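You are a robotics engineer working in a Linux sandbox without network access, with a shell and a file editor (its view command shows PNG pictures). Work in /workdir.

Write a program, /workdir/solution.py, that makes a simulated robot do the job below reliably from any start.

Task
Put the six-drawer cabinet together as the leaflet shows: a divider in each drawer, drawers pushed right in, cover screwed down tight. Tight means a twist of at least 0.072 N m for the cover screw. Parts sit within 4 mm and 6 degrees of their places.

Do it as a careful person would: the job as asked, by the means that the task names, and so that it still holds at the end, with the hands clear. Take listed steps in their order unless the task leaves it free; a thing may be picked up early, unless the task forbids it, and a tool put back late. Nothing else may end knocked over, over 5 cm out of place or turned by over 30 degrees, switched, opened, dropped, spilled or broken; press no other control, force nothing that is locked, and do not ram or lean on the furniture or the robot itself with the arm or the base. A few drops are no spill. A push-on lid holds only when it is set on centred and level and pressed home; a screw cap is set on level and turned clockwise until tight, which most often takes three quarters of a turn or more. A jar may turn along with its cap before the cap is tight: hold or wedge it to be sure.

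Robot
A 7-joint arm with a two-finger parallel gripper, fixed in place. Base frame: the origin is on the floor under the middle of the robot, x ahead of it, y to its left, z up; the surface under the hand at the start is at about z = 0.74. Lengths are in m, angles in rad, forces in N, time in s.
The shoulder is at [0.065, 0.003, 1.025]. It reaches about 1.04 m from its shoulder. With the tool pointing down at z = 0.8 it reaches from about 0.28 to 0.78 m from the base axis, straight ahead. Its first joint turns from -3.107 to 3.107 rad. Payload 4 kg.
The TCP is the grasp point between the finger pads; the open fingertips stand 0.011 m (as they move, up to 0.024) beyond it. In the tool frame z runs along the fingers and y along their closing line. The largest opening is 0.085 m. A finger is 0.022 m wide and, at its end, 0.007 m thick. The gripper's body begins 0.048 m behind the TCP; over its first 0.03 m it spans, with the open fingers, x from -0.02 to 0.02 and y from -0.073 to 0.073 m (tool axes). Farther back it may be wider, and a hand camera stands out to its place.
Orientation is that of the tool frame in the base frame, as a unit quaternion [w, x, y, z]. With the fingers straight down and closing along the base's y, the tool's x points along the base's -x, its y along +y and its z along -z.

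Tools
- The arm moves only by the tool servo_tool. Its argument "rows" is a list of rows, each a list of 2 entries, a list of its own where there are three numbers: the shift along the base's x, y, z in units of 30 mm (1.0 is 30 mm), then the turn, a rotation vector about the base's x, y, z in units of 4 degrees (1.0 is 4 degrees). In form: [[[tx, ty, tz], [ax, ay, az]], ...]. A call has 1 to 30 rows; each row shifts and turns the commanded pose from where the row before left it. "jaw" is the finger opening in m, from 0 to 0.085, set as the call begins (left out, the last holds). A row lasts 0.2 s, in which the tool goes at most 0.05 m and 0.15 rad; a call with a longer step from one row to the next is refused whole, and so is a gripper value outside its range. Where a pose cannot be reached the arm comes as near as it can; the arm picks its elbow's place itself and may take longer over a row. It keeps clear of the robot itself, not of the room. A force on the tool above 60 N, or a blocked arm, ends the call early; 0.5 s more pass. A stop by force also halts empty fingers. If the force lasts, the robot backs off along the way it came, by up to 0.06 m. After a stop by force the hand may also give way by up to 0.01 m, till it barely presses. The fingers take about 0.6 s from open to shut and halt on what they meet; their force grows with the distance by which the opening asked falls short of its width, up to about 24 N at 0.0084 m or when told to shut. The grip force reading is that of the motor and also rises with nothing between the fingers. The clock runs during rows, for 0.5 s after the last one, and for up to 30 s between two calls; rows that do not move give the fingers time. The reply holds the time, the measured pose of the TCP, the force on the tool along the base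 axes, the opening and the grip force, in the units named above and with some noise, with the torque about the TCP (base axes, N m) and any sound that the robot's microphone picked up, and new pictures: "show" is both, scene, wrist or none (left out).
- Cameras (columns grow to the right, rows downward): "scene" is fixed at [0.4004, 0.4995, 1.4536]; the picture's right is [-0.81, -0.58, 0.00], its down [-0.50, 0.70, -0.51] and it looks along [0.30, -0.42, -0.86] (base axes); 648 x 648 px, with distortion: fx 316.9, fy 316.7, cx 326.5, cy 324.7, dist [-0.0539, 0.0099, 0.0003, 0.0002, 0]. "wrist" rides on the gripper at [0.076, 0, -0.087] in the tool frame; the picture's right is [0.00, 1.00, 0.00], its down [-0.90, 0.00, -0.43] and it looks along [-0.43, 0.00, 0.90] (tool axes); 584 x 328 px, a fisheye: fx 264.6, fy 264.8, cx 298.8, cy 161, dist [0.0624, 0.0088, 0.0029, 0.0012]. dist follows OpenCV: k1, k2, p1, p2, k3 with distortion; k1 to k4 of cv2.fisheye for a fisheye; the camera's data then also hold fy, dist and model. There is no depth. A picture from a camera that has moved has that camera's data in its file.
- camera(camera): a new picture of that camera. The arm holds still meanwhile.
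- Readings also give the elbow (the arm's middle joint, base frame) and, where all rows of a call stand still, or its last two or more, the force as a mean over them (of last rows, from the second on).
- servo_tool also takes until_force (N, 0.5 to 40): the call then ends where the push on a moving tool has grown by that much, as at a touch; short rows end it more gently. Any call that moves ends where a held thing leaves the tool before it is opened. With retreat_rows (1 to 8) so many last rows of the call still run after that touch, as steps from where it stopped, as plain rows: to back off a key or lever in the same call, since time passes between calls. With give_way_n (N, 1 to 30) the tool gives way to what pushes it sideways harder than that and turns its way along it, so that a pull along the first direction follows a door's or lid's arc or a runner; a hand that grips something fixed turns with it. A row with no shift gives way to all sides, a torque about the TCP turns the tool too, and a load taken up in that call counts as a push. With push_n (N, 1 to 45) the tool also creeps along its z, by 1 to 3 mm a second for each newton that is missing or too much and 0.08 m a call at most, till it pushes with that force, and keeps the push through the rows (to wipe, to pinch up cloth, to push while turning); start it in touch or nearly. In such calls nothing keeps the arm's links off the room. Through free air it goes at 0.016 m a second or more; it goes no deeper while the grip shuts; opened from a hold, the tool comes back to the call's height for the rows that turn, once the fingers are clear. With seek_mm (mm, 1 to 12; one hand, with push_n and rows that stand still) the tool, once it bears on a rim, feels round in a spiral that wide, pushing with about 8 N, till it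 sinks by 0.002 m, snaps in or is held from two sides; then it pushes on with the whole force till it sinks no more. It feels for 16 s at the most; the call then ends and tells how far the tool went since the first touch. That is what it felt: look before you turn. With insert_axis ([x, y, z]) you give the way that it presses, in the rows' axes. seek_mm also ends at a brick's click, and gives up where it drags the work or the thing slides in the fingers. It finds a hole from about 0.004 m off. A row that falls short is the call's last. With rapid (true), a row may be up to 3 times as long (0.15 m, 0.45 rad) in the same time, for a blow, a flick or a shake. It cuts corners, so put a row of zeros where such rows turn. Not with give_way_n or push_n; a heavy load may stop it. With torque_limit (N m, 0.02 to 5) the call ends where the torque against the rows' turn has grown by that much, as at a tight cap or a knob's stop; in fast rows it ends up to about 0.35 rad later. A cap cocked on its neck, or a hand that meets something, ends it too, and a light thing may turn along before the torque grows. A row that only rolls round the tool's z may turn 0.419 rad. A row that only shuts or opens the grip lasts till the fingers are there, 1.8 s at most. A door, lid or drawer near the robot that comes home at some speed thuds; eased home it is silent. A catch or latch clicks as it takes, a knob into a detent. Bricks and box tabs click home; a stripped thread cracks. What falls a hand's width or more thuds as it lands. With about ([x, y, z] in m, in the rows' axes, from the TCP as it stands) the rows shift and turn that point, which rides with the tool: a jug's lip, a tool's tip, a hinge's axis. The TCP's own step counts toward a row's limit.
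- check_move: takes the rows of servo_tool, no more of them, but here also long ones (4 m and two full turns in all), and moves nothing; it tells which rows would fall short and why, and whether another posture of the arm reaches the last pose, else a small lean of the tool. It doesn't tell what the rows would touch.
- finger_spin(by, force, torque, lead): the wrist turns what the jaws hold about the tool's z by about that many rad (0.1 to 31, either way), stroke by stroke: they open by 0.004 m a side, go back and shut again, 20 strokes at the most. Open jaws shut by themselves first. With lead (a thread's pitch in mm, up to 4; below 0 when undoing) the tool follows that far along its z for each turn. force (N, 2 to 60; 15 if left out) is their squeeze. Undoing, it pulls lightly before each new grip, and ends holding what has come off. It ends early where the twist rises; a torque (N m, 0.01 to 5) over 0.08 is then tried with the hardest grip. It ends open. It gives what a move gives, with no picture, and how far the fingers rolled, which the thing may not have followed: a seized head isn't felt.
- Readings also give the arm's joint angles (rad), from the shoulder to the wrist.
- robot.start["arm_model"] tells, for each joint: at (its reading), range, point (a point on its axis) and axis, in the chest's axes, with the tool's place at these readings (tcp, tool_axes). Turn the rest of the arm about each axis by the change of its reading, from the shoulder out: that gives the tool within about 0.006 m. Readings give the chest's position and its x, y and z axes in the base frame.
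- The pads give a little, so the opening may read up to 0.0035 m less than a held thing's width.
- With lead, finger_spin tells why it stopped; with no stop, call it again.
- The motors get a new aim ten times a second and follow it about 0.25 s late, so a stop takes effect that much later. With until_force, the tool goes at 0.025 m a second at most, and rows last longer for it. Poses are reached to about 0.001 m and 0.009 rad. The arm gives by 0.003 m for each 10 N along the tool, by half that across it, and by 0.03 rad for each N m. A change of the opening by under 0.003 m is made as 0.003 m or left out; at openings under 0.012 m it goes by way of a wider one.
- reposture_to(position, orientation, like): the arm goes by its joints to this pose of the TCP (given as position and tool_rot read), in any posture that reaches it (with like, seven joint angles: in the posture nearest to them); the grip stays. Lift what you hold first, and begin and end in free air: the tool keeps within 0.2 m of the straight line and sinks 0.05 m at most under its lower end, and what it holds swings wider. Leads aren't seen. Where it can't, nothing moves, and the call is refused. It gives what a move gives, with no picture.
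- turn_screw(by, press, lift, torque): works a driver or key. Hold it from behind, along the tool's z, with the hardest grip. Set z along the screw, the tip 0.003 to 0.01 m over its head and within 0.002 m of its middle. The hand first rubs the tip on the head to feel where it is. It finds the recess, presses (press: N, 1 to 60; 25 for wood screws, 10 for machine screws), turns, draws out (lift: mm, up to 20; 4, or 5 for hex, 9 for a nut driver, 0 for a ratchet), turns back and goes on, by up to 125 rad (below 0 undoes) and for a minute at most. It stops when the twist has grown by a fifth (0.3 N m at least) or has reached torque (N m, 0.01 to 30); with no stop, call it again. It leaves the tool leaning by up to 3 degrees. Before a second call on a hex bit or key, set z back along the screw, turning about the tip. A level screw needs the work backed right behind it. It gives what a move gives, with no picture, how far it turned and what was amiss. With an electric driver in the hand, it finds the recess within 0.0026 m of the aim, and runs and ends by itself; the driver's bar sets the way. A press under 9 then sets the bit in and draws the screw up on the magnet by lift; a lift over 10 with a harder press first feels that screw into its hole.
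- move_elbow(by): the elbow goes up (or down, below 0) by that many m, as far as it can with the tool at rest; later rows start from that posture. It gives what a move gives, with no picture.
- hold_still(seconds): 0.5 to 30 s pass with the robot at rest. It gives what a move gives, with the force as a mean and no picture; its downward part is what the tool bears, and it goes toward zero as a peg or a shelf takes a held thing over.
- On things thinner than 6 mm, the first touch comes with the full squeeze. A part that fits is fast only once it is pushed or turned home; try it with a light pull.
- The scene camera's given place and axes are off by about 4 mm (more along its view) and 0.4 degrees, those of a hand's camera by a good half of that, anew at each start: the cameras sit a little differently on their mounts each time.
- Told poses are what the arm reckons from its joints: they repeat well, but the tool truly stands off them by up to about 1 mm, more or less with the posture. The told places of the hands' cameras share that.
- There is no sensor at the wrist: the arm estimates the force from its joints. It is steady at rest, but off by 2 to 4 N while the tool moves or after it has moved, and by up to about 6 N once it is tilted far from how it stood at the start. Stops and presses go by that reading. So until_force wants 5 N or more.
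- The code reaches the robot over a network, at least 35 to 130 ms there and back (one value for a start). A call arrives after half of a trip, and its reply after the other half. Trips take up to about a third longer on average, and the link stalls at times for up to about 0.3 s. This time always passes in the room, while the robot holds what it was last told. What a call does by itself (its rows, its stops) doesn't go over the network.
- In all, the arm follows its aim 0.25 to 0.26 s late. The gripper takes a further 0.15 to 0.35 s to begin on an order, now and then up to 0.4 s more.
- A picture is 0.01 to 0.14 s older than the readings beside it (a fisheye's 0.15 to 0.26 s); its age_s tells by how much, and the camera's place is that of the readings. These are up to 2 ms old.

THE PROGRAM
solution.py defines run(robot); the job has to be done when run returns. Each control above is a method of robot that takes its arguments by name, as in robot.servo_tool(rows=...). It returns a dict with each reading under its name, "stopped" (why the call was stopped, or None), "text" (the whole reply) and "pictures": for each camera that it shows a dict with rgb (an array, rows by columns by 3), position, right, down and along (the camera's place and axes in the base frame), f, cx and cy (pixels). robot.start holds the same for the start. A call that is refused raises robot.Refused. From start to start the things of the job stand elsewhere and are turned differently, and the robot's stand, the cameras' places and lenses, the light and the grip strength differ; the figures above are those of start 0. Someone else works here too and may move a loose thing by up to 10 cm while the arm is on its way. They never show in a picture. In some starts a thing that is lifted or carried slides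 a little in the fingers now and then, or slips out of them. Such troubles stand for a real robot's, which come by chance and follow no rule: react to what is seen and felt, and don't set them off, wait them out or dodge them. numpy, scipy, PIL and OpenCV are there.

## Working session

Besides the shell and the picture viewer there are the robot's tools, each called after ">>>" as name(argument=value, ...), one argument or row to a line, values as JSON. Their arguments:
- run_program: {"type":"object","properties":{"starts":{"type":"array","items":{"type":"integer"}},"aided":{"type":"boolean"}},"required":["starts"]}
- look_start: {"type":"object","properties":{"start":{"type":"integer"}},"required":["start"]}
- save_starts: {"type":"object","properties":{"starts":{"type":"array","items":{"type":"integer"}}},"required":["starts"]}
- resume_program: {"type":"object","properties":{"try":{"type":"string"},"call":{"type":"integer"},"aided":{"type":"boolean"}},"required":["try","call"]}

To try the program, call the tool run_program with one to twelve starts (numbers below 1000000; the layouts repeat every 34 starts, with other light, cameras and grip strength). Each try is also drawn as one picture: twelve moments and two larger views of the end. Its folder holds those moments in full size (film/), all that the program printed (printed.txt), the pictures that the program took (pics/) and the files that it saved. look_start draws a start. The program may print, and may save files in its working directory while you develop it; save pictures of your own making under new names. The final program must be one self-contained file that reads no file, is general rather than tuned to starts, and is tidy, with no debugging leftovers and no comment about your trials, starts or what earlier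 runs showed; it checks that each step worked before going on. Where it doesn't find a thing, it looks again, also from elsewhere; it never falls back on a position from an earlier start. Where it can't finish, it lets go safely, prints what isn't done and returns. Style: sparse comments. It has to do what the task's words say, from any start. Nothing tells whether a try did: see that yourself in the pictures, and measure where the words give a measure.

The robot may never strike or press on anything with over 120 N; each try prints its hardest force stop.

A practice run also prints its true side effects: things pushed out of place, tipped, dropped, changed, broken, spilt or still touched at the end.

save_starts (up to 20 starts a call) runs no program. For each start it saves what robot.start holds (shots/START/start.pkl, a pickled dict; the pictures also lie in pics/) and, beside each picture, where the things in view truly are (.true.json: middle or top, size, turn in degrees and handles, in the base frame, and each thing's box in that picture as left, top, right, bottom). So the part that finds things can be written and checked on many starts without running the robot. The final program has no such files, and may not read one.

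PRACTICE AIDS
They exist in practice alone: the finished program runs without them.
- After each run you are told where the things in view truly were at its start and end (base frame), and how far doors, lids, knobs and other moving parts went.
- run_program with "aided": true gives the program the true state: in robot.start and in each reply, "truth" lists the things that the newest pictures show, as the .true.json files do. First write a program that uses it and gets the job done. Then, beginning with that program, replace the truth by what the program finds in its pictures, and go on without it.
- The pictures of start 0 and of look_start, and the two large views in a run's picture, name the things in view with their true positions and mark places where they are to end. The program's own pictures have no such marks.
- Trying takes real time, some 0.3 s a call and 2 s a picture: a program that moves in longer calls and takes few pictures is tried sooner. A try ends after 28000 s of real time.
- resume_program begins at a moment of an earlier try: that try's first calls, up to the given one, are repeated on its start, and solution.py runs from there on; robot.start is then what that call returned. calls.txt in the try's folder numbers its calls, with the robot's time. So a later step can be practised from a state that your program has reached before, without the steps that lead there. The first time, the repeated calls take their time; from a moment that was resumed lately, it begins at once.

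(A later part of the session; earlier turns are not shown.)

```bash
cd /workdir && cat src/d_sight.py
```

```text
# ---------------------------------------------------------------- pictures

# log(red / green) and log(blue / green), less the table's
TINTS = {'table': [(0, 0)], 'grey': [(-0.06, 0.15)], 'teal': [(-0.3, 0.28)], 'wood': [(0.2, -0.1)],
         'blue': [(-0.4, 0.75), (-0.7, 1.0)], 'yellow': [(0.2, -0.8), (0.22, -1.5)], 'other': [(-0.6, -0.3), (0.7, -0.3)]}
COLOURS = list(TINTS)


class View:
    """A picture of the wrist camera, with the tool's pose and the opening at that moment."""

    def __init__(self, reply, mount):
        self.lens = picture = reply['pictures']['wrist']
        self.width = reply['width']
        self.image = picture['rgb'].astype(np.float32)
        axes = Rotation.from_matrix(np.stack([picture['right'], picture['down'], picture['along']], 1)).as_matrix()
        self.tool = pose(reply['position'], axes @ MOUNT[:3, :3].T)
        self.camera = self.tool @ mount
        grain = np.abs(self.image - cv2.GaussianBlur(self.image, (0, 0), 2))
        self.faint = 0.8 + 1.1 * np.median(grain)
        self.labels = None

    def project(self, points):
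        p, lens = apply(inv(self.camera), points), self.lens
        r = np.hypot(p[..., 0], p[..., 1]) + 1e-12
        angle = np.arctan2(r, p[..., 2])
        scale = angle * np.polyval(list(lens['dist'][3::-1]) + [1], angle ** 2) / r
        return np.stack([p[..., 0] * scale * lens['f'] + lens['cx'], p[..., 1] * scale * lens['fy'] + lens['cy']], -1)

    def shows(self, points, others=(), border=4):
        """Which points lie in the picture, not hidden by the hand or the other parts."""
        pixels, eye = self.project(points), self.camera[:3, 3]
        seen = ((pixels > border) & (pixels < np.array(self.image.shape[1::-1]) - 1 - border)).all(1)
        for boxes, T in [(finger_boxes(self.width), self.tool)] + [(part.shape.boxes, part.pose) for part in others]:
            seen[seen] = ~hides(boxes, apply(inv(T), eye), apply(inv(T), points[seen]))
        return seen

    def tones(self, blur=1.2):
        """Per pixel: the two colour ratios and the brightness, as logarithms."""
        r, g, b = np.log(cv2.GaussianBlur(self.image, (0, 0), blur) + 3).transpose(2, 0, 1)
        return np.stack([r - g, b - g, g], -1)

    def colours(self, points, table):
        """The index in COLOURS of what the picture shows at these points."""
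        if self.labels is None:
            tones = self.tones() - table
            away = [np.min([np.linalg.norm(tones[..., :2] - tint, axis=-1) for tint in TINTS[name]], 0) for name in COLOURS]
            self.labels = np.argmin(away, 0)
            self.labels[(self.labels < 2) & (tones[..., 2] < -1.2)] = COLOURS.index('other')
        return self.labels[self.cells(self.project(points))]

    def cells(self, pixels):
        """Rows and columns of the nearest pixels."""
        pixels = np.clip(np.rint(pixels).astype(int), 0, np.array(self.image.shape[1::-1]) - 1)
        return pixels[..., 1], pixels[..., 0]

    def likeness(self, colour, table):
        """Per pixel, from -1 to 1, how much more it is like this colour than like any other, glare allowed for."""
        tones, white = self.tones(0.8) - table, np.array(TINTS['grey'][0])
        own = np.min([np.linalg.norm(tones[..., :2] - tint - glare * (white - tint), axis=-1) + 0.06 * glare
                      for tint in TINTS[colour] for glare in (0, 0.2, 0.4, 0.6)], 0)
        rest = np.min([np.linalg.norm(tones[..., :2] - tint, axis=-1)
                       for name in COLOURS if name != colour for tint in TINTS[name]], 0)
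        return np.where((colour == 'grey') & (tones[..., 2] < -1), -1, np.clip((rest - own) / 0.08, -1, 1))

    def edges(self, parts):
        """For each of 12 directions, how far each pixel is from an edge that runs so and is none of the parts'."""
        smooth = cv2.GaussianBlur(self.image, (0, 0), 0.9)
        dx, dy = (cv2.Sobel(smooth, -1, *order, scale=1 / 8) for order in ((1, 0), (0, 1)))
        xx, yy, xy = ((a * b).sum(2) for a, b in ((dx, dx), (dy, dy), (dx, dy)))
        across, slope = 0.5 * np.arctan2(2 * xy, xx - yy), np.sqrt(xx + yy)
        grid, step = np.mgrid[:slope.shape[0], :slope.shape[1]], np.array([np.sin(across), np.cos(across)])
        flanks = np.maximum(*(ndimage.map_coordinates(slope, grid + k * step, order=1) for k in (-1, 1)))
        ridge = slope > np.maximum(1.6 * self.faint, flanks)
        known = np.zeros((12,) + slope.shape, np.uint8)
        for part in parts:
            edges = Edges(self, part.shape, part.pose, [other for other in parts if other is not part], 0, 9999)
            bins = np.rint(np.arctan2(*edges.normals.T[::-1]) * 12 / np.pi).astype(int) % 12
            known[(bins, *self.cells(edges.pixels))] = 1
        maps = []
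        for i in range(12):
            along = ridge & (np.abs(wrap(2 * across - i * np.pi / 6)) < 0.55)
            old = cv2.dilate(known[i], np.ones((5, 5))) > 0
            maps.append(np.minimum(*(cv2.distanceTransform(np.uint8(~mask), cv2.DIST_L2, 3) + extra
                                     for mask, extra in ((along & ~old, 0), (along, 1.5)))))
        return np.array(maps)

    def ground(self, size):
        """The picture without what is smaller than so many pixels, and how much each pixel stands out from that."""
        plain = copy.copy(self)
        plain.image, plain.labels = np.float32(cv2.medianBlur(np.uint8(self.image), size)), None
        return plain, np.abs(self.tones(0.8) - plain.tones(0.8)) @ np.float32([1, 2, 0.5])


def table_tone(views):
    tones = np.concatenate([view.tones(2)[10:200:3, 100:-100:3].reshape(-1, 3) for view in views])
    counts, *bins = np.histogram2d(tones[:, 0], tones[:, 1], 100, [[-1, 1], [-1, 1]])
    counts = ndimage.gaussian_filter(counts, 1)
    # The table is the most yellowish of the colours that fill much of the pictures.
    peaks = np.argwhere((counts == ndimage.maximum_filter(counts, 5)) & (counts > 0.3 * counts.max()))
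    i, j = peaks[peaks[:, 1].argmin()]
    return np.median(tones[np.linalg.norm(tones[:, :2] - [bins[0][i] + 0.01, bins[1][j] + 0.01], axis=1) < 0.05], 0)


# ---------------------------------------------------------------- fitting a shape's edges to pictures

class Edges:
    """The edges that a picture shows across a shape's outline, up to reach pixels from it."""

    def __init__(self, view, shape, T, others, reach, most=900):
        self.view = view
        local, tangents = shape.outline(apply(inv(T), view.camera[:3, 3]))
        points, tangents = apply(T, local), tangents @ T[:3, :3].T
        pixels = view.project(points)
        along = (view.project(points + 1e-3 * tangents) - pixels) / 1e-3
        length = np.linalg.norm(along, axis=1)
        keep = np.flatnonzero((isinstance(shape, Lines) | view.shows(points, others)) & (length > 2))
        keep = keep[::len(keep) // most + 1]
        self.local, self.pixels, self.normals = local[keep], pixels[keep], unit(along[keep])[:, ::-1] * [-1, 1]
        broadside = np.linalg.norm(np.cross(unit(points - view.camera[:3, 3]), unit(tangents)), axis=1)
        self.worth = np.minimum(2 * broadside, 1)[keep]
        along = unit(along[keep]) * np.clip(length[keep, None] / 10, 0.25, 1)
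        steps = np.arange(-np.ceil(2 * reach) - 5, np.ceil(2 * reach) + 6) / 2
        self.offsets = steps[4:-4]
        self.peaks = self.strength = np.zeros((0, len(self.offsets)))
        if len(keep):
            xy = (self.pixels[:, None] + steps[:, None] * self.normals[:, None]).astype(np.float32)
            profile = np.mean([cv2.remap(view.image, xy + np.float32(k * along[:, None]), None, cv2.INTER_CUBIC,
                                         borderMode=cv2.BORDER_REPLICATE) for k in (-2.4, -1.2, 0, 1.2, 2.4)], 0)
            slope = np.linalg.norm(2 * ndimage.gaussian_filter1d(profile, 1.3, axis=1, order=1), axis=2)[:, 3:-3]
            before, at, after = slope[:, :-2], slope[:, 1:-1], slope[:, 2:]
            self.peaks = self.offsets + 0.25 * (before - after) / np.minimum(before - 2 * at + after, -1e-6)
            self.strength = np.clip((at / view.faint - 1) / 2.5, 0, 1) * ((at > before) & (at >= after))

    def match(self, spread):
        """Takes the likeliest edge for each point; gives how many points' worth of the outline are borne out."""
        merit = self.strength * np.exp(-0.5 * (np.clip(self.peaks / spread, -9, 9)) ** 2)
        best = np.arange(len(merit)), merit.argmax(1)
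        self.weights = self.strength[best]
        self.found = self.pixels + self.normals * np.where(self.weights > 0, self.peaks[best], 0)[:, None]
        return merit[best] @ self.worth

    def misfit(self, T, pivot):
        """Pixels from the outline to the matched edges, and how the outline answers to a nudge about the pivot."""
        points = apply(T, self.local)
        pixels = self.view.project(points)
        pull = np.stack([((self.view.project(points + 1e-5 * axis) - pixels) * self.normals).sum(1) / 1e-5
                         for axis in pivot[:3, :3].T], 1)
        return ((self.found - pixels) * self.normals).sum(1), np.c_[pull, np.cross(apply(inv(pivot), points), pull)]

    def trust(self, miss, spread):
        return self.weights * self.worth / (1 + (miss / spread) ** 2) ** 2 / 0.7 ** 2


def slack(x=0.0, y=0.0, z=0.0, rx=0.0, ry=0.0, rz=0.0):
    """How far a pose may be off, in mm and degrees."""
    return np.array([x * MM, y * MM, z * MM, rx * DEG, ry * DEG, rz * DEG]) + 1e-7


def search(shape, T, views, doubt, pivot, others):
    """The nudge within the doubt that puts most of the outline on edges, tried over the three widest ways."""
    sets = [Edges(view, shape, T, others, 1, 900 // len(views)) for view in views]
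    for edges in sets:
        edges.match(1)
    motion = np.concatenate([edges.misfit(T, pivot)[1] for edges in sets]) * doubt
    if len(motion) < 3:
        return np.zeros(6)
    travel = np.sqrt(np.mean(motion ** 2, 0))
    ways = np.argsort(-travel)[:3]
    counts = np.clip(np.ceil(travel[ways] / 0.6), 1, 14).astype(int)
    blur = max(0.6, 0.8 * (travel[ways] / counts).max())
    reach = min(np.percentile(np.abs(motion[:, ways]).sum(1), 90) + 2, 45)
    sets = [Edges(view, shape, T, others, reach, 900 // len(views)) for view in views]
    strength = np.concatenate([edges.strength * edges.worth[:, None] for edges in sets])
    merit = ndimage.grey_dilation(np.log(strength + 1e-3), mode='nearest',
                                  structure=-0.5 * (np.arange(-12, 13)[None] / 2 / blur) ** 2)
    merit = np.exp(merit).astype(np.float32)
    merit[:, [0, -1]] = 0
    grid = np.array(list(itertools.product(*[np.linspace(-1, 1, 2 * n + 1) for n in counts])), np.float32)
    columns = np.float32(2 * motion[:, ways]) @ grid.T + np.float32(merit.shape[1] / 2)
    score = np.take_along_axis(merit, np.clip(columns, 0, merit.shape[1] - 1).astype(np.int32), 1).mean(0)
    step = np.zeros(6)
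    step[ways] = grid[np.argmax(score * (1 - 0.03 * (grid ** 2).sum(1)))]
    return step * doubt


def fit(shape, T, views, doubt, pivot=None, others=()):
    """The pose near T that suits the pictures, the share of the outline that they bear out, and its point count."""
    pivot = T if pivot is None else pivot
    step = search(shape, T, views, doubt, pivot, others)
    for spread in (1.5, 1.0, 0.7):
        sets = [Edges(view, shape, nudge(T, step, pivot), others, 2 * spread) for view in views]
        merit, count = sum(edges.match(spread) for edges in sets), sum(edges.worth.sum() for edges in sets)
        for _ in range(3):
            normal, pull = np.diag(4 / doubt ** 2), -4 * step / doubt ** 2
            for edges in sets:
                miss, motion = edges.misfit(nudge(T, step, pivot), pivot)
                weighed = motion.T * edges.trust(miss, spread)
                normal, pull = normal + weighed @ motion, pull + weighed @ miss
            step = step + np.linalg.solve(normal, pull)
    return nudge(T, step, pivot), merit / max(count, 8), count


def fit_held(shape, T, view, pivot, others):
    """As fit, for a part between the pads: it can slide and swivel along them, and hardly move across them."""
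    options = [fit(shape, T, [view], slack(1.5, 0.7, 1.2, 0.7, 1.2, 0.7), pivot, others)]
    for swivel in (0, -5, 5, -10, 10, -16, 16):
        slid, share, count = fit(shape, nudge(T, slack(z=2, ry=swivel), pivot), [view],
                                 slack(6, 0.7, 6, 0.7, 3.5, 0.7), pivot, others)
        options.append((slid, share - 0.04 - 0.002 * abs(swivel), count))
    return max(options, key=lambda option: (option[1] - 0.3) * option[2])


def plate_end(part, T, view, table):
    """How far along its length a plate seen edge-on stands from T, by the lower corner nearer the camera."""
    side, offsets = np.sign(apply(inv(T), view.camera[:3, 3])[0]), np.arange(-60, 61) * 1e-4
    points = apply(T, [[(side * (part.shape.high[0] + x), y * part.shape.high[1], 0) for y in (-0.4, 0, 0.4)]
                       for x in offsets])
    profile = cv2.remap(view.image, np.float32(view.project(points)), None, cv2.INTER_CUBIC).mean(1)
    tones = np.log(np.maximum(ndimage.gaussian_filter1d(profile, 3, axis=0), 0) + 3)
    tints = tones[:, [0, 2]] - tones[:, [1]] - table[:2]
    change = np.linalg.norm(tints[20:] - tints[:-20], axis=1)
    edge = 10 + np.argmax(change >= max(0.6 * change.max(), 0.15))
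    if change.max() < 0.15 or np.linalg.norm(tints[:edge - 9].mean(0) - TINTS[part.kind.colour][0]) > 0.3:
        return np.inf
    slope = np.linalg.norm(ndimage.gaussian_filter1d(profile, 3.5, axis=0, order=1), axis=1)
    return side * offsets[edge + np.argmax(slope[edge:edge + 13])]


def lying_screw(views, spot):
    """The pose of a screw that lies near a spot on a plain level, and how well its silhouette matches."""
    xy = np.stack(np.mgrid[-56:57, -56:57], -1) * 0.5 * MM
    points = spot + np.dstack([xy, np.full(xy.shape[:2], 0.0033)])
    odd = np.mean([cv2.remap(np.minimum(view.ground(41)[1], 0.45), np.float32(view.project(points)), None, cv2.INTER_LINEAR)
                   for view in views], 0)
    options = []
    for yaw in np.arange(0, 360, 5) * DEG:
        local = xy[28:-28, 28:-28] @ turn(z=yaw)[:2, :2]
        along, across = np.abs(np.array([local, local - [0.0067, 0]]) / MM).transpose(3, 0, 1, 2)
        out = np.minimum(np.maximum(along[0] - 8.7, across[0] - 2.1), np.maximum(along[1] - 2.4, across[1] - 4.15))
        score = cv2.matchTemplate(odd, np.float32(np.clip(0.5 - out, 0, 1)), cv2.TM_CCOEFF_NORMED, mask=np.float32(out < 4))
        score = np.nan_to_num(score, posinf=0)
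        cell = np.unravel_index(score.argmax(), score.shape)
        options.append((flat(*spot + np.r_[xy[28:, 28:][cell], 0], yaw) @ LYING, score[cell]))
    return max(options, key=lambda option: option[1])


def screw_near(views, spot, table, parts):
    """The pose of a screw that lies or stands near a spot on a plain level; None if the pictures show something else."""
    T, match = lying_screw(views, spot)
    share = fit(SCREW, T, views, slack(1, 1, 0, rz=3), pose(spot), parts)[1]
    standing, borne, _ = fit(SCREW, shift(*apply(T, SCREW.centre)[:2], spot[2]), views, slack(7, 7, 0), pose(spot), parts)
    if borne > share + 0.1:
        T, share = standing, borne
    metal, beside = [], []
    for view in views:
        steel = view.likeness('grey', table)
        metal.append(steel[view.cells(view.project(apply(T, np.linspace(0.002, 0.016, 8)[:, None] * UP)))].mean())
        angles = np.arange(120) * 3 * DEG
        circle = np.c_[np.cos(angles), np.sin(angles)] @ view.camera[:3, :2].T
        rings = apply(T, SCREW.centre) + np.arange(15, 28, 3)[:, None, None] * MM * circle
        beside.append(np.median(((steel > 0) & (view.ground(41)[1] > 0.12))[view.cells(view.project(rings))].sum(1)))
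    # Metal that goes on beyond a screw's length may be the shaft of a tool.
    return T if max(metal) > 0.2 and match + share > (1.13 if min(beside) < 2 else 1.28) else None


def support(shape, T, views, others=()):
    """The share of the outline that the pictures bear out; a middling one if little of it is seen."""
    sets = [Edges(view, shape, T, others, 2) for view in views]
    return (sum(edges.match(0.8) for edges in sets) + 3) / (sum(edges.worth.sum() for edges in sets) + 10)


def facing(shape, T, views, others=()):
    """By how much the pictures favour the pose over the same turned about."""
    return support(shape.marks(), T, views, others) - support(shape.marks(), T @ ABOUT, views, others)


def calibrate(views, known, mount, height):
    """Adjusts the camera's mount, the table's height, the parts' poses and the arm's small errors to one another."""
    pairs, parts = [], [part for part in known if not part.base]
    for (i, view), (j, part) in itertools.product(enumerate(views), enumerate(parts)):
        others = [other for other in known if other is not part]
        if view.shows(apply(part.pose, part.shape.corners)).sum() >= 4:
            T, share, count = fit(part.shape, part.pose, [view], slack(9, 9, 4, rz=4), others=others)
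            if share > 0.35 and count > 60:
                pairs.append((i, j, T, others))
    doubt = np.concatenate([slack(3, 3, 3, 0.3, 0.3, 0.3), [0.5 * MM]]
                           + [slack(0.4, 0.4, 0.4, 0.04, 0.04, 0.04)] * len(views) + [slack(30, 30, 0, rz=20)] * len(parts))
    state, tools, places = np.zeros(len(doubt)), [view.tool for view in views], [part.pose for part in parts]
    sets = [Edges(views[i], parts[j].shape, T, others, 2) for i, j, T, others in pairs]
    pads = [Edges(view, PADS, fit(PADS, view.tool, [view], slack(5, 5, 8))[0], (), 2) for view in views[::2]]
    for spread in (8, 3, 1.5, 1.0, 0.7, 0.7):
        if spread < 1.5:
            sets = [Edges(views[i], parts[j].shape, parts[j].pose, others, 2 * spread) for i, j, _, others in pairs]
        normal, pull = np.diag(1 / doubt ** 2), -state / doubt ** 2
        for (i, j, _, _), edges in zip(pairs, sets):
            edges.match(min(spread, 1))
            miss, by_part = edges.misfit(parts[j].pose, places[j])
            by_mount, by_arm = (-edges.misfit(parts[j].pose, pivot)[1] for pivot in (views[i].camera, tools[i]))
            motion = np.c_[by_mount, by_part[:, 2], by_arm, by_part]
            columns = np.r_[0:7, 7 + 6 * i + np.arange(6), 7 + 6 * (len(views) + j) + np.arange(6)]
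            weighed = motion.T * edges.trust(miss, spread)
            normal[np.ix_(columns, columns)] += weighed @ motion
            pull[columns] += weighed @ miss
        for edges, step in zip(pads, state[7:].reshape(-1, 6)[::2]):
            edges.match(1)
            miss, motion = edges.misfit(nudge(edges.view.tool, step, edges.view.tool), edges.view.camera)
            normal[:6, :6] += motion.T * edges.trust(miss, spread) @ motion
            pull[:6] -= motion.T * edges.trust(miss, spread) @ miss
        state += np.linalg.solve(normal, pull)
        steps, fixed = state[7:].reshape(-1, 6), nudge(mount, state[:6], mount)
        for view, tool, step in zip(views, tools, steps):
            view.camera = nudge(tool, step, tool) @ fixed
        for part, place, step in zip(parts, places, steps[len(views):]):
            part.move_to(shift(z=state[6]) @ nudge(place, step, place))
    return fixed, height + state[6]


# ---------------------------------------------------------------- finding a part that lies anyhow

def evidence(views, points, colour, table, parts):
    """Per point, from -1 to 1, how far the pictures tell of something of this colour that is none of the parts."""
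    votes = np.array([np.float32(view.likeness(colour, table))[view.cells(view.project(points))] for view in views])
    some = np.flatnonzero((votes > 0.3).sum(0) > len(views) // 8)
    votes, voters = votes[:, some], np.full(len(some), 0.25 * len(views))
    for view, vote in zip(views, votes):
        eye, seen = view.camera[:3, 3], view.shows(points[some], parts)
        vote *= seen
        new = view.shows(eye + 3 * (points[some[vote > 0]] - eye), [part for part in parts if part.kind.colour == colour])
        vote[vote > 0] *= np.where(new, 1, 0.25)
        voters += 0.75 * seen
    total = np.full(len(points), -1.0)
    total[some] = np.maximum((np.minimum(votes, 1.5 * votes).sum(0) - 0.5) / voters, -1)
    return total


class Search:
    """Anneals many poses of a shape toward those that fill a field of evidence and put their edges on the pictures'."""

    def __init__(self, shape, field, origin, cell, views, parts):
        self.shape, self.field, self.origin, self.cell = shape, field, origin, cell
        self.views = [(view, view.edges(parts)) for view in views]
        self.middle = (shape.points.min(0) + shape.points.max(0)) / 2 * UP
        self.radius = np.linalg.norm(shape.high - shape.centre)
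        chosen = np.linspace(0, len(shape.points) - 1, 60).astype(int)
        self.edge, self.tangents = shape.points[chosen] - self.middle, unit(shape.tangents[chosen])
        pull = np.minimum(0.7 * cell, shape.high - shape.centre)
        inner = np.r_[shape.points[chosen], (shape.points[chosen[::2]] + shape.points[chosen[::-2]]) / 2]
        self.inner = np.clip(inner, shape.low + pull, shape.high - pull) - self.middle

    def score(self, R, at, blur):
        """blur is how far a pose may be off."""
        turned = R.as_matrix().transpose(0, 2, 1)
        cells = (self.inner @ turned + at[:, None] - self.origin) / self.cell
        score = ndimage.map_coordinates(self.field, cells.transpose(2, 0, 1), order=1, cval=-1).mean(1)
        points, tangents = self.edge @ turned + at[:, None], self.tangents @ turned
        for view, distances in self.views if blur < 0.15 * self.radius else ():
            pixels = view.project(points)
            along = view.project(points + 1e-4 * tangents) - pixels
            bins = np.rint(np.arctan2(along[..., 0], -along[..., 1]) * 12 / np.pi).astype(int) % 12
            near = 1 / (1 + (distances[(bins, *view.cells(pixels))] / (1 + blur * 600)) ** 2)
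            score += 1.5 * near.mean(1) / len(self.views)
        return score

    def poses(self):
        """The distinct poses that come out, the best first."""
        rng = np.random.default_rng(0)
        marked = ndimage.gaussian_filter(np.maximum(self.field, 0), self.radius / self.cell / 4).ravel() ** 3 + 1e-15
        cells = np.unravel_index(rng.choice(len(marked), 30000, p=marked / marked.sum()), self.field.shape)
        at, R = self.origin + self.cell * np.c_[cells], Rotation.from_quat(rng.normal(size=(30000, 4)))
        scores = self.score(R, at, self.radius)
        for stage, spread in enumerate(np.geomspace(0.3, 0.006, 24)):
            keep = np.argsort(-scores)[:max(16, int(500 * 0.8 ** stage))]
            noise = rng.normal(size=(len(keep), 30, 6)) * spread * (np.arange(30) > 0)[:, None]
            at = (at[keep, None] + 0.5 * self.radius * noise[..., :3]).reshape(-1, 3)
            R = Rotation.from_rotvec(noise[..., 3:].reshape(-1, 3)) * R[np.repeat(keep, 30)]
            scores = self.score(R, at, spread * self.radius)
            best = scores.reshape(-1, 30).argmax(1) + 30 * np.arange(len(keep))
            R, at, scores = R[best], at[best], scores[best]
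        found = []
        for i in np.argsort(-scores):
            T = pose(at[i], R[i].as_matrix()) @ pose(-self.middle)
            if all(self.shape.apart(T, other) > 0.004 for other in found):
                found.append(T)
        return found

    def filled(self, T):
        return self.score(Rotation.from_matrix(T[None, :3, :3]), apply(T, [self.middle]), self.radius)[0]


def locate(part, views, far_views, spot, height, table, parts):
    """The pose of a part that lies anyhow near a spot, and how well the pictures bear it out."""
    shape = part.shape
    radius = np.linalg.norm(shape.high - shape.centre)
    cell, reach = min(0.004, radius / 14), 1.2 * radius + 0.025
    origin = np.r_[spot[:2] - reach, max(height - cell / 2, spot[2] - reach)]
    grid = np.stack(np.mgrid[tuple(slice(a, b, cell) for a, b in zip(origin, spot + reach))], -1)
    points = grid.reshape(-1, 3)
    field = evidence(views + far_views, points, part.kind.colour, table, parts)
    for other in parts:
        field[field > -1] -= inside(other.shape.boxes, apply(inv(other.pose), points[field > -1]), -cell / 2)
    search = Search(shape, (field - (points[:, 2] < height)).reshape(grid.shape[:3]), origin, cell, views, parts)
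    middle, options = pose(search.middle), []
    for guess in search.poses()[:3]:
        guesses = [guess @ middle @ turn(*np.pi * axis) @ inv(middle) for axis in np.r_[np.zeros((1, 3)), np.eye(3)]]
        for T in [max(guesses, key=lambda T: T[2, 2])] if part.kind.holder else guesses:
            for doubt in (slack(2, 2, 2, 0.5, 0.5, 0.5), slack(1, 1, 1, 2, 2, 2)):
                T, share, count = fit(shape, T, views, doubt, T @ middle, parts)
            sunk = max(0, height - 0.003 - apply(T, shape.boxes.transpose(0, 2, 1))[..., 2].min())
            merit = share * count / (count + 15) + min(0, search.filled(T) - 0.1) - 30 * sunk + 0.02 * T[2, 2]
            options.append((merit, (merit - 0.33) * count, T))
    # A pose with few edges in sight suits a bare outline well; the one that accounts for more edges is the true one.
    return max(options, key=lambda option: option[1])[2], max(option[0] for option in options)
```

```bash
cd /workdir && ls dev runs | head -120 && cat dev/wrap.py && cat dev/off.py && cat dev/ed.py && cat dev/m13.py && cat dev/r.sh
```

```text
dev:
base.py
base2.py
c1.py
c2.py
c3.py
c4.py
c5.py
c6.py
calls.py
cam.py
e1.py
e2.py
e3.py
ed.py
ends.py
endv.py
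fix0.pkl
fix1.pkl
fix2.pkl
fv.py
grid.py
kin.py
lib.py
lv.py
ly.py
m1.py
m10.py
m11.py
m12.py
m13.py
m2.py
m3.py
m4.py
m5.py
m6.py
m7.py
m8.py
m9.py
meas.py
mont.py
off.py
q1.py
q10.py
q11.py
q12.py
q13.py
q14.py
q15.py
q16.py
q17.py
q18.py
q19.py
q2.py
q20.py
q21.py
q3.py
q4.py
q5.py
q6.py
q7.py
q8.py
q9.py
r.sh
s.sh
sc.py
st13.py
tab.py
tab2.py
up.py
vw.py
wrap.py

runs:
002_start1
004_start0
005_start0
006_start0
006_start1
006_start2
006_start3
006_start4
006_start5
007_start2
008_start2
009_start0
010_start0
010_start2
011_start0
011_start1
012_start0
013_start0
014_start0
015_start0
016_start0
017_start0
018_start0
019_start0
020_start0
021_start0
022_start0
022_start1
023_start0
024_start0
024_start1
025_start0
025_start3
026_start4
026_start5
027_start6
027_start7
027_start8
027_start9
028_start7
028_start8
029_start10
029_start7
029_start8
029_start9
030_start8


# ---- dev logging
import pickle, traceback, time
FUSE = [None]; JOB = [None]; PLAN = [lambda part: None]; LOG = []; LINES = []; CALL = [0]; TRUTH = [None]; NOW = [0]
def say(*a): LINES.append('%4d %5.0f ' % (CALL[0], NOW[0]) + ' '.join(str(x) for x in a))
def six(D): return '(%.1f %.1f %.1f | %.1f %.1f %.1f)' % (*(D[:3, 3] * 1e3), *(rotvec(D) / DEG))
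SHN = {id(v): k for k, v in list(globals().items()) if isinstance(v, Shape)}
class Spy:
    def __init__(s, r): s.r = r; s.start = r.start; s.Refused = r.Refused
    def drop(s, k):
        rows = k['rows']
        if FUSE[0] >= len(rows): FUSE[0] -= len(rows); return s.r.servo_tool(**k)
        n, FUSE[0] = FUSE[0], None; Z = [[[0, 0, 0], [0, 0, 0]]]
        if n: s.r.servo_tool(**dict(k, rows=rows[:n], show='none')); CALL[0] += 1
        s.r.servo_tool(rows=(rows[n:n + 3] + Z * 3)[:3], jaw=min(0.085, JOB[0].grip.width + 0.012), until_force=10) if 'until_force' in k else s.r.servo_tool(rows=(rows[n:n + 3] + Z * 3)[:3], jaw=min(0.085, JOB[0].grip.width + 0.012))
        s.r.servo_tool(rows=Z * 3); CALL[0] += 2
        rep = s.r.servo_tool(rows=Z, jaw=0, show=k.get('show', 'none')); rep['stopped'] = 'INJECTED at z %.0f' % (rep['position'][2] * 1e3 - 740); return rep
    def __getattr__(s, n):
        f = getattr(s.r, n)
        def g(**k):
            try: rep = s.drop(k) if n == 'servo_tool' and FUSE[0] is not None and JOB[0].held and 'jaw' not in k else f(**k)
            except s.Refused as e: say('REFUSED', n, str(e)[:200]); raise
            CALL[0] += 1; NOW[0] = rep.get('time', NOW[0])
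            if rep.get('truth'): TRUTH[0] = rep['truth']; LOG.append(('truth', CALL[0], rep['truth']))
            for p in (rep.get('pictures') or {}).values(): p['call'] = CALL[0]
            extra = [l for l in rep.get('text', '').split('\n') if not l.startswith(('time', 'position', 'tool_rot', 'force:', 'torque:', 'width', 'grasp_force', 'joint angles', 'elbow', 'chest', 'truth', 'pictures', 'picture', 'mean force', 'joints allow', 'force stops', 'stops so far')) and l.strip()]
            if 'as much as was asked' in (rep.get('stopped') or ''): say('  touch', rep['stopped'][11:17], 'z%.1f' % (rep['position'][2] * 1e3 - 740))
            elif rep.get('stopped') or extra: say('  !', n, 'z%.0f' % (rep.get('position', [0, 0, 0])[2] * 1e3 - 740), (rep.get('stopped') or '')[:60], '|'.join(e for e in extra if not e.startswith('stopped'))[:130])
            LOG.append(('call', CALL[0], n, k, {a: b for a, b in rep.items() if a not in ('pictures', 'truth', 'text')}))
            return rep
        return g
_View = View.__init__
def _vi(s, reply, *a, **k):
    _View(s, reply, *a, **k); picture = s.lens; s.call = picture.get('call', 0)
    LOG.append(('view', s.call, dict({a: b for a, b in picture.items() if a != 'rgb'}, tcp=reply['position']), s.width))
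View.__init__ = _vi
_fit = fit; QUIET = [0]
def nm(sh): return SHN.get(id(sh)) or (sh.boxes, sh.points, sh.tangents)
def lab(sh): return SHN.get(id(sh), 'whole%d' % len(sh.boxes))
def fit(shape, T, views, doubt, pivot=None, others=(), **k):
    r = _fit(shape, T, views, doubt, pivot, others, **k); P = T if pivot is None else pivot
    if not QUIET[0]:
        say('   fit', len(LOG), lab(shape), six(inv(P) @ r[0] @ inv(T) @ P), '%.2f/%d' % r[1:3])
        LOG.append(('fit', CALL[0], nm(shape), T, [(v.call, v.camera) for v in views], doubt, pivot, [(SHN.get(id(o.shape)), o.pose) for o in others], r))
    return r
def quiet(f):
    def g(*a, **k):
        QUIET[0] += 1
        try: return f(*a, **k)
        finally: QUIET[0] -= 1
    return g
_fh = quiet(fit_held)
def fit_held(shape, T, view, pivot, others):
    r = _fh(shape, T, view, pivot, others); P = pivot
    say('   HELD', len(LOG), SHN.get(id(shape)), six(inv(P) @ r[0] @ inv(T) @ P), '%.2f/%d' % r[1:3])
    LOG.append(('fit', CALL[0], SHN.get(id(shape)), T, [(view.call, view.camera)], None, pivot, [(SHN.get(id(o.shape)), o.pose) for o in others], r))
    return r
_pe = plate_end
def plate_end(*a):
    r = _pe(*a); say('   end %.1f' % (r * 1e3)); return r
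_cal = quiet(calibrate)
def calibrate(*a):
    r = _cal(*a); say('calibrate', six(inv(MOUNT) @ r[0]), round(r[1], 4)); return r
_facing = facing
def facing(shape, *a):
    r = _facing(shape, *a)
    if not QUIET[0]: say('   facing', SHN.get(id(shape)), round(r, 2))
    return r
_find = quiet(Bench.find)
def _c(s, part, *a):
    r = _find(s, part, *a); T = part.pose; FOUND.append('%s %.2f(%.0f,%.0f,%.0f)' % (part.name[:5], r, T[0, 3] * 1e3, T[1, 3] * 1e3, yaw_of(T) / DEG)); return r
Bench.find = _c; FOUND = []
_sv = Bench.survey
def _s(s, *a):
    try: return _sv(s, *a)
    finally: say('found', ' '.join(FOUND)); FOUND.clear()
Bench.survey = _s
_move = Arm.move
def _m(s, *g, **k):
    r = _move(s, *g, **k)
    if g and VERBOSE: say('   mv', 'err', six(inv(pose(g[-1][:3, 3])) @ s.tool @ inv(pose(axes=g[-1][:3, :3]))), 'z%.1f' % (s.tool[2, 3] * 1e3 - 740), 'F', s.force.round(1).tolist(), 'w%.1f' % (s.width * 1e3), 'q%.1f %.1f' % (s.joints[2], s.joints[6]))
    return r
Arm.move = _m
_settle = Arm.settle
def _st(s, goal, points, tol):
    global VERBOSE
    c, v, VERBOSE = CALL[0], VERBOSE, 0; e = lambda: np.linalg.norm((apply(goal, points) - apply(s.tool, points))[:, :2], axis=1).max() * 1e3
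    a = e(); r = _settle(s, goal, points, tol); VERBOSE = v; say('   settle %.2f -> %.2f in %d' % (a, e(), CALL[0] - c)); return r
Arm.settle = _st
def trace(cls, n):
    f = getattr(cls, n)
    def g(s, *a, **k):
        JOB[0] = s
        if n in ('install', 'screw_in') and not s.held and not (LOG[-1][0] == 'snap'): LOG.append(('snap', CALL[0], snap(s)))
        if n == 'take': FUSE[0] = None; a[0].t0 = NOW[0]
        if n != 'install': say(n, *[x.name if isinstance(x, Part) else x if isinstance(x, (str, int)) else 'w%.0f c%.2f %s' % (x.width * 1e3, x.cost, x.sort) if isinstance(x, Grip) else '' for x in a])
        c = CALL[0]
        try: r = f(s, *a, **k)
        except Exception as e:
            if not isinstance(e, (Mishap, s.robot.Refused)): raise KeyboardInterrupt(' '.join(traceback.format_exc().split())[-400:])
            if not hasattr(e, 'said'): e.said = 1; say('  MISHAP in', n, e)
            raise
        if n == 'take': FUSE[0] = PLAN[0](a[0])
        if n == 'release': FUSE[0] = None
        if n == 'install' and CALL[0] > c: say('  => ', r.name, six(inv(s.frame.pose) @ r.pose))
        return r
    setattr(cls, n, g)
for n in ('take', 'insert', 'release', 'install', 'fetch', 'put_back', 'slot_in', 'lay_down', 'recover', 'set_down', 'screw_in', 'tighten', 'find_screw', 'feel_in', 'transfer', 'inspect', 'push_in', 'hunt', 'drag', 'slide'):
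    trace(Job, n)
_loc = quiet(locate)
def locate(part, views, far, spot, height, table, parts):
    t = time.process_time(); r = _loc(part, views, far, spot, height, table, parts)
    say('LOCATE', len(LOG), part.name, 'spot', (spot * 1e3).round().tolist(), 'at', (apply(r[0], part.shape.centre) * 1e3).round(1).tolist(), 'up', r[0][2, :3].round(2).tolist(), 'merit %.2f' % r[1], '%.0fs' % (time.process_time() - t))
    LOG.append(('locate', CALL[0], part.name, [(v.call, v.camera) for v in views], spot, height, table, [(p.name, p.pose) for p in parts], r, [(v.call, v.camera) for v in far]))
    return r
_hh = Job.head_height
def _h(s, *a):
    r = _hh(s, *a); say('head', r and round(r * 1e3, 1)); return r
Job.head_height = _h
_ls = lying_screw
def lying_screw(*a):
    r = _ls(*a); say('   lying', apply(r[0], SCREW.centre)[:2].round(4).tolist(), round(np.arctan2(r[0][1, 2], r[0][0, 2]) / DEG), round(float(r[1]), 2)); return r
_sp = Plan.specks
def _k(s, *a):
    r = _sp(s, *a); say('specks', a[0], [(round(float(c), 1), *p[:2].round(3).tolist()) for c, p in sorted(r, key=lambda x: -x[0])[:6]]); return r
Plan.specks = _k
def snap(J):
    al = list(dict.fromkeys(J.kit + J.parts))
    return dict(mount=J.mount, height=J.height, tone=J.tone, worked=J.worked, room=J.room, clutter=np.float16(J.fixtures.data), tight=[al.index(p) for p in J.tight],
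                parts=[(p.name, p.pose, al.index(p.base) if p.base else -1, p.fallen, p in J.parts) for p in al])
def unsnap(robot, S):
    J = Job(robot); J.mount, J.height, J.tone, J.worked, J.clutter = S['mount'], S['height'], S['tone'], S['worked'], cKDTree(np.float64(S['clutter']))
    al = J.kit + [Part(p[0]) for p in S['parts'][len(J.kit):]]; J.fixtures = J.clutter; J.room = S['room']; J.tight = [al[i] for i in S['tight']]
    for p, (n, T, b, f, k) in zip(al, S['parts']): p.pose, p.fallen = T, f; p.rest_on(al[b] if b >= 0 else None)
    J.parts = [p for p, r in zip(al, S['parts']) if r[4]]; return J
_sv2 = Bench.survey
def _s2(s):
    if s.fixtures is not None: LOG.append(('snap', CALL[0], snap(s)))
    return _sv2(s)
Bench.survey = _s2
_print = print
def print(*a): say('PRINT', *a); _print(*a)
_run = run
def run(robot):
    t = time.process_time()
    try: (MAIN if 'MAIN' in globals() else _run)(Spy(robot))
    except (Exception, KeyboardInterrupt): say('END', ' '.join(traceback.format_exc().split())[-500:]); _print(LINES[-1][-70:])
    import resource; say('cpu', round(time.process_time() - t), 'MB', resource.getrusage(resource.RUSAGE_SELF).ru_maxrss // 1024)
    open('log.txt', 'w').write('\n'.join(LINES) + '\n'); pickle.dump(LOG, open('log.pkl', 'wb'))
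# offline Job from a logged snapshot: J=job(run, call)
exec(open('/workdir/dev/lv.py').read())
_w=open('/workdir/dev/wrap.py').read(); exec(_w[_w.index('def unsnap'):_w.index('_sv2 =')])
class Fake:
    Refused=KeyError
    def __init__(s,n): s.start=pickle.load(open(f'/workdir/shots/{n%34}/start.pkl','rb'))
def scans():
    c=[k for k in sorted(PIC) if PIC[k][1]>0.08 and PIC[k][0]['position'][2]>1.1]; out=[]
    for k in c:
        if out and len(out[-1])<10 and k-out[-1][-1]<4: out[-1].append(k)
        else: out.append([k])
    return [o for o in out if len(o)==10]
def job(run,call):
    load(run); S=[e for e in LOG if e[0]=='snap' and e[1]<=call][-1][2]
    J=unsnap(Fake(int(run.split('start')[1])),S); sc=[o for o in scans() if o[0]<=call][-1]
    J.plan=Plan([view(c,None,J.mount) for c in sc],J.height,J.tone); J.clutter=J.plan.clutter(J.parts); return J
def sub(p,*pairs):
    p='/workdir/src/'+p; s=open(p).read()
    for a,b in zip(pairs[::2],pairs[1::2]):
        assert s.count(a)==1,(p,a,s.count(a)); s=s.replace(a,b)
    open(p,'w').write(s)
def MAIN(robot):
    rng = np.random.default_rng(int(abs(robot.start['pictures']['wrist']['f'] * 1000)))
    seen = set()
    def plan(part):
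        if part in seen or part.name == 'frame': return None
        seen.add(part)
        return int(rng.integers(0, 28)) if rng.random() < {'divider': .12, 'blue drawer': .12, 'yellow drawer': .12, 'screw': .45}.get(part.name, .25) else None
    PLAN[0] = plan
    J = Job(robot)
    say('RESULT', J.work(), J.step); J.withdraw()
#!/bin/bash
# compact report
for d in "$@"; do for r in /workdir/runs/$d; do echo "== $(basename $r)"; python - $r <<'P'
import sys,re
L=open(sys.argv[1]+'/log.txt').read().split('\n'); out=[]; taps=0; infeel=0
for l in L:
    t=l[11:].strip(); c=l[:4].strip()
    if t.startswith('feel_in'): infeel=1; taps=0
    if infeel and t.startswith('touch'): taps+=1; continue
    if infeel and (t.startswith('release') or 'MISHAP' in t): infeel=0; out.append('taps%d'%taps)
    if t.startswith('head'): out.append('h'+t[5:])
    elif 'finger_spin' in t: out.append('s'+re.search(r'rolled: (\S+?)\|',t+'|').group(1)[:4]+('!' if 'twist' in t or 'hard' in t else ''))
    elif t.startswith('touch'): out.append('T%s:%s'%(c,t.split('z')[-1][:-2]))
    elif t.startswith('take'): out.append('['+t[5:8]+']')
    elif t.startswith('MISHAP'): out.append('\n %s !! %s'%(c,t[10:90]))
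    elif t.startswith('!') and 'stops so far' not in t[:40]: out.append('\n %s %s'%(c,t[:75]))
    elif t.startswith(('transfer','lay_down','put_back','push_in','REFUSED','drag','slide')): out.append('<%s %s>'%(c,t[:50]))
    elif t.startswith('LOCATE'): out.append('\n %s %s'%(c,re.sub(r'spot.*?\] ','',t)[:-3]))
    elif t.startswith('lying') and 'lying' not in (out or [''])[-1][:0]: out.append('ly'+t.split()[-1])
    elif t.startswith(('END','PRINT','cpu','RESULT')): out.append('\n %s %s'%(l[:10],t[:400]))
print(' '.join(out))
P
done; done
```

```bash
cd /workdir && dev/r.sh '041*' | cut -c1-900 | head -80; cat dev/lv.py dev/sc.py dev/calls.py; ls runs/041_start55 runs/041_start55/pics | head -20
```

```text
== 041_start21
[bac] [blu] <72 transfer blue drawer 0 w3 c0.09 (5, 195, 0)> [blu] 
 77 ! servo_tool z76 stopped in row 5: the held thing left the tool; the comman 
 77 !! take the blue drawer has slipped out 
 96 LOCATE 285 blue drawer at [505.8, 557.0, 756.1] up [-0.0, 0.0, 1.0] merit 0.73 <108 transfer blue drawer 0 w3 c0.15 (3, 255, 0)> [blu] [blu] T131:90 <157 transfer blue drawer 0 w52 c0.10 (0, 285, 0)> [blu] [blu] [div] [div] [div] [she] [yel] [yel] 
 277 ! servo_tool z78 stopped in row 5: the held thing left the tool; the comman 
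 277 !! take the yellow drawer has slipped out 
 296 LOCATE 918 yellow drawer at [739.2, 287.7, 755.9] up [0.0, 0.0, 1.0] merit 0.73 [yel] <325 transfer yellow drawer 0 w3 c0.17 (6, 225, 1)> [yel] [yel] [div] [div] [div] 
 388 !! insert the divider has slid in the fingers <388 put_back> T392:51 
 393 ! servo_tool z43 stopped in row 3: it sank and bears again, or is held from [div] [cov] [scr] taps1 h8.0 s14.4 h6.4 s14.4 h4.3 s14.4 h4.3 s11.3 h3.3 s6.99 h2.0 s2.04! ly0.71 ly0.63 ly0.7 ly0.84 <559 slide> 
 565 !! fetch the screw cannot be taken ly0.81 <594 transfer screw 0 w17 c0.83 (3, 195, 0)> [scr] ly0.85 
 602 !! take the screw is not taken ly0.81 <632 transfer screw 0 w17 c0.67 (2, 165, 1)> [scr] ly0.81 
 640 !! take the screw is not taken ly0.79 <669 transfer screw 0 w17 c0.83 (4, 165, 1)> [scr] ly0.84 
 676 ! servo_tool z31 stopped in row 1: the force on the tool passed its limit a 
 677 !! take the screw is not taken ly0.8 <706 transfer screw 0 w8 c0.46 (0, 165, 1)> [scr] ly0.88 
 719 !! take the screw is not taken ly0.81 <750 transfer screw 0 w17 c0.83 (4, 165, 0)> [scr] ly0.83 
 759 !! take the screw is not taken ly0.81 <789 transfer screw 0 w17 c0.55 (2, 165, 1)> [scr] ly0.86 
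 800 !! take the screw is not taken ly0.64 ly0.63 ly0.78 <836 transfer screw 0 w17 c0.68 (2, 135, 1)> [scr] ly0.87 
 838 !! take the screw has come to lie awkwardly ly0.5 ly0.63 ly0.8 <865 transfer screw 0 w8 c0.42 (0, 150, 1)> [scr] ly0.89 ly0.82 [scr] ly0.83 taps1 h7.9 s14.9! h5.6 s14.8! h3.9 s14.8! h3.2 s6.99! h3.2 s6.99! 
  976  3236 PRINT The cabinet is assembled. 
  976  3236 cpu 382 MB 412
== 041_start55
[bac] 
 31 !! insert the back panel has slid in the fingers <31 put_back> [bac] [blu] <91 transfer blue drawer 0 w3 c0.09 (5, 195, 0)> [blu] 
 96 ! servo_tool z76 stopped in row 5: the held thing left the tool; the comman 
 96 !! take the blue drawer has slipped out 
 115 LOCATE 350 blue drawer at [505.9, 557.1, 754.8] up [0.0, 0.01, 1.0] merit 0.77 <127 transfer blue drawer 0 w3 c0.15 (3, 255, 0)> [blu] [blu] <166 transfer blue drawer 0 w52 c0.10 (0, 285, 0)> [blu] [blu] 
 181 ! servo_tool z75 stopped in row 5: the held thing left the tool; the comman 
 181 !! take the blue drawer has slipped out 
 199 LOCATE 599 blue drawer at [645.8, 411.1, 755.5] up [-0.0, -0.0, 1.0] merit 0.67 [blu] [div] [div] [div] [she] [yel] <315 transfer yellow drawer 0 w3 c0.07 (6, 180, 0)> [yel] [yel] <351 transfer yellow drawer 0 w3 c0.17 (6, 225, 1)> [yel] 
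 358 ! servo_tool z158 stopped in row 8: the held thing left the tool; the comma 
 358 !! set_down the yellow drawer has slipped out 
 377 LOCATE 1170 yellow drawer at [655.0, 488.1, 755.4] up [-0.0, -0.0, 1.0] merit 0.72 <389 transfer yellow drawer 0 w3 c0.09 (6, 195, 0)> [yel] [yel] T415:127 T422:126 T430:126 [div] [div] [div] [cov] [scr] 
 512 !! take the screw is not in its holder [scr] 
 530 !! take the screw is not in its holder [scr] 
 547 !! take the screw is not in its holder [scr] 
 564 !! take the screw is not in its holder [scr] 
 581 !! take the screw is not in its holder [scr] 
 598 !! take the screw is not in its holder [scr] 
 615 !! take the screw is not in its holder [scr] 
 632 !! take the screw is not in its holder [scr] taps19 
 762 !! feel_in the screw does not go in <762 lay_down> T765:37 ly0.85 <795 transfer screw 0 w8 c0.24 (0, 180, 1)> [scr] ly0.84 ly0.84 [scr] ly0.85 taps1 hNone hNone 
 838 !! tighten the screw does not stand in its hole ly0.79 <868 transfer screw 0 w17 c0.54 (2, 165, 1)> [scr] ly0.83 ly0.79 <884 transfer screw 0 w17 c0.54 (1, 195, 0)> [scr] ly0.82 ly0.89 <898 transfer screw 0 w8 c0.24 (0, 195, 0)> [scr] ly0.9 ly0.89 
 910 !! screw_in the screw cannot be taken 
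  911  2183 PRINT Not done: screwing the cover down and the steps after it; the screw cannot be taken. 
  911  2183 cpu 167 MB 421
# lv.py run scale half idx...  overlay of logged locate() results
exec(open('/workdir/dev/fv.py').read())
FAR=[]
def largs(i):
    _,call,name,vs,spot,h,tone,parts,r=LOG[i][:9]; FAR[:]=[view(*v) for v in (LOG[i][9] if len(LOG[i])>9 else [])]
    return Part(name),[view(*v) for v in vs],spot,h,tone,[Part(n,T) for n,T in parts],r
def lshow(part,V,T,parts,half,sc,txt):
    out=[]
    for v in V:
        u=v.project(apply(T,part.shape.centre)).round().astype(int); x=int(np.clip(u[0],half,584-half)); y=int(np.clip(u[1],half,328-half))
        out.append(draw(v,[(part.shape,T)],(x-half,y-half,x+half,y+half),sc,txt,parts))
    return out
if sys.argv[0].endswith('lv.py'):
    ims=[]
    for a in sys.argv[3:]:
        if 'start' in a: load(a); continue
        part,V,spot,h,tone,parts,r=largs(int(a)); ims+=lshow(part,V,r[0],parts,int(sys.argv[2]),float(sys.argv[1]),a)
    sheet(ims,4)
# sc.py scale half run idx... [run idx...]  crops round logged fits (plain | overlay)
exec(open('/workdir/dev/fv.py').read())
sc,h=float(sys.argv[1]),int(sys.argv[2]); ims=[]
for a in sys.argv[3:]:
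    if 'start' in a: load(a); continue
    sh,T,vs,_,pv,oth,r=args(int(a))
    for v in vs:
        u=np.rint(v.project(apply(r[0],sh.centre))).astype(int).clip(h,[584-h,328-h]); bx=(u[0]-h,u[1]-h,u[0]+h,u[1]+h)
        ims+=[draw(v,[],bx,sc,a),draw(v,[(sh,r[0])],bx,sc,'%.2f'%r[1],oth)]
sheet(ims,int(1450/(2*h*sc))//2*2)
exec(open('/workdir/dev/fv.py').read())
load(sys.argv[1]); a,b=int(sys.argv[2]),int(sys.argv[3])
for e in LOG:
    if e[0]=='call' and a<=e[1]<=b:
        k=dict(e[3]); n=len(k.pop('rows',[])); r=e[4]
        print(e[1],e[2],n,k,'t%.1f'%r['time'],np.array(r['position'])*1e3-[0,0,740],'w%.1f'%(r['width']*1e3),'g%.0f'%r['grasp_force'],r['force'],(r['stopped'] or '')[:70])
runs/041_start55:
calls.txt
film
film.png
log.pkl
log.txt
pics
printed.txt
solution.py

runs/041_start55/pics:
000_scene.json
000_scene.png
000_wrist.json
000_wrist.png
003_wrist.json
003_wrist.png
004_wrist.json
004_wrist.png
005_wrist.json
```

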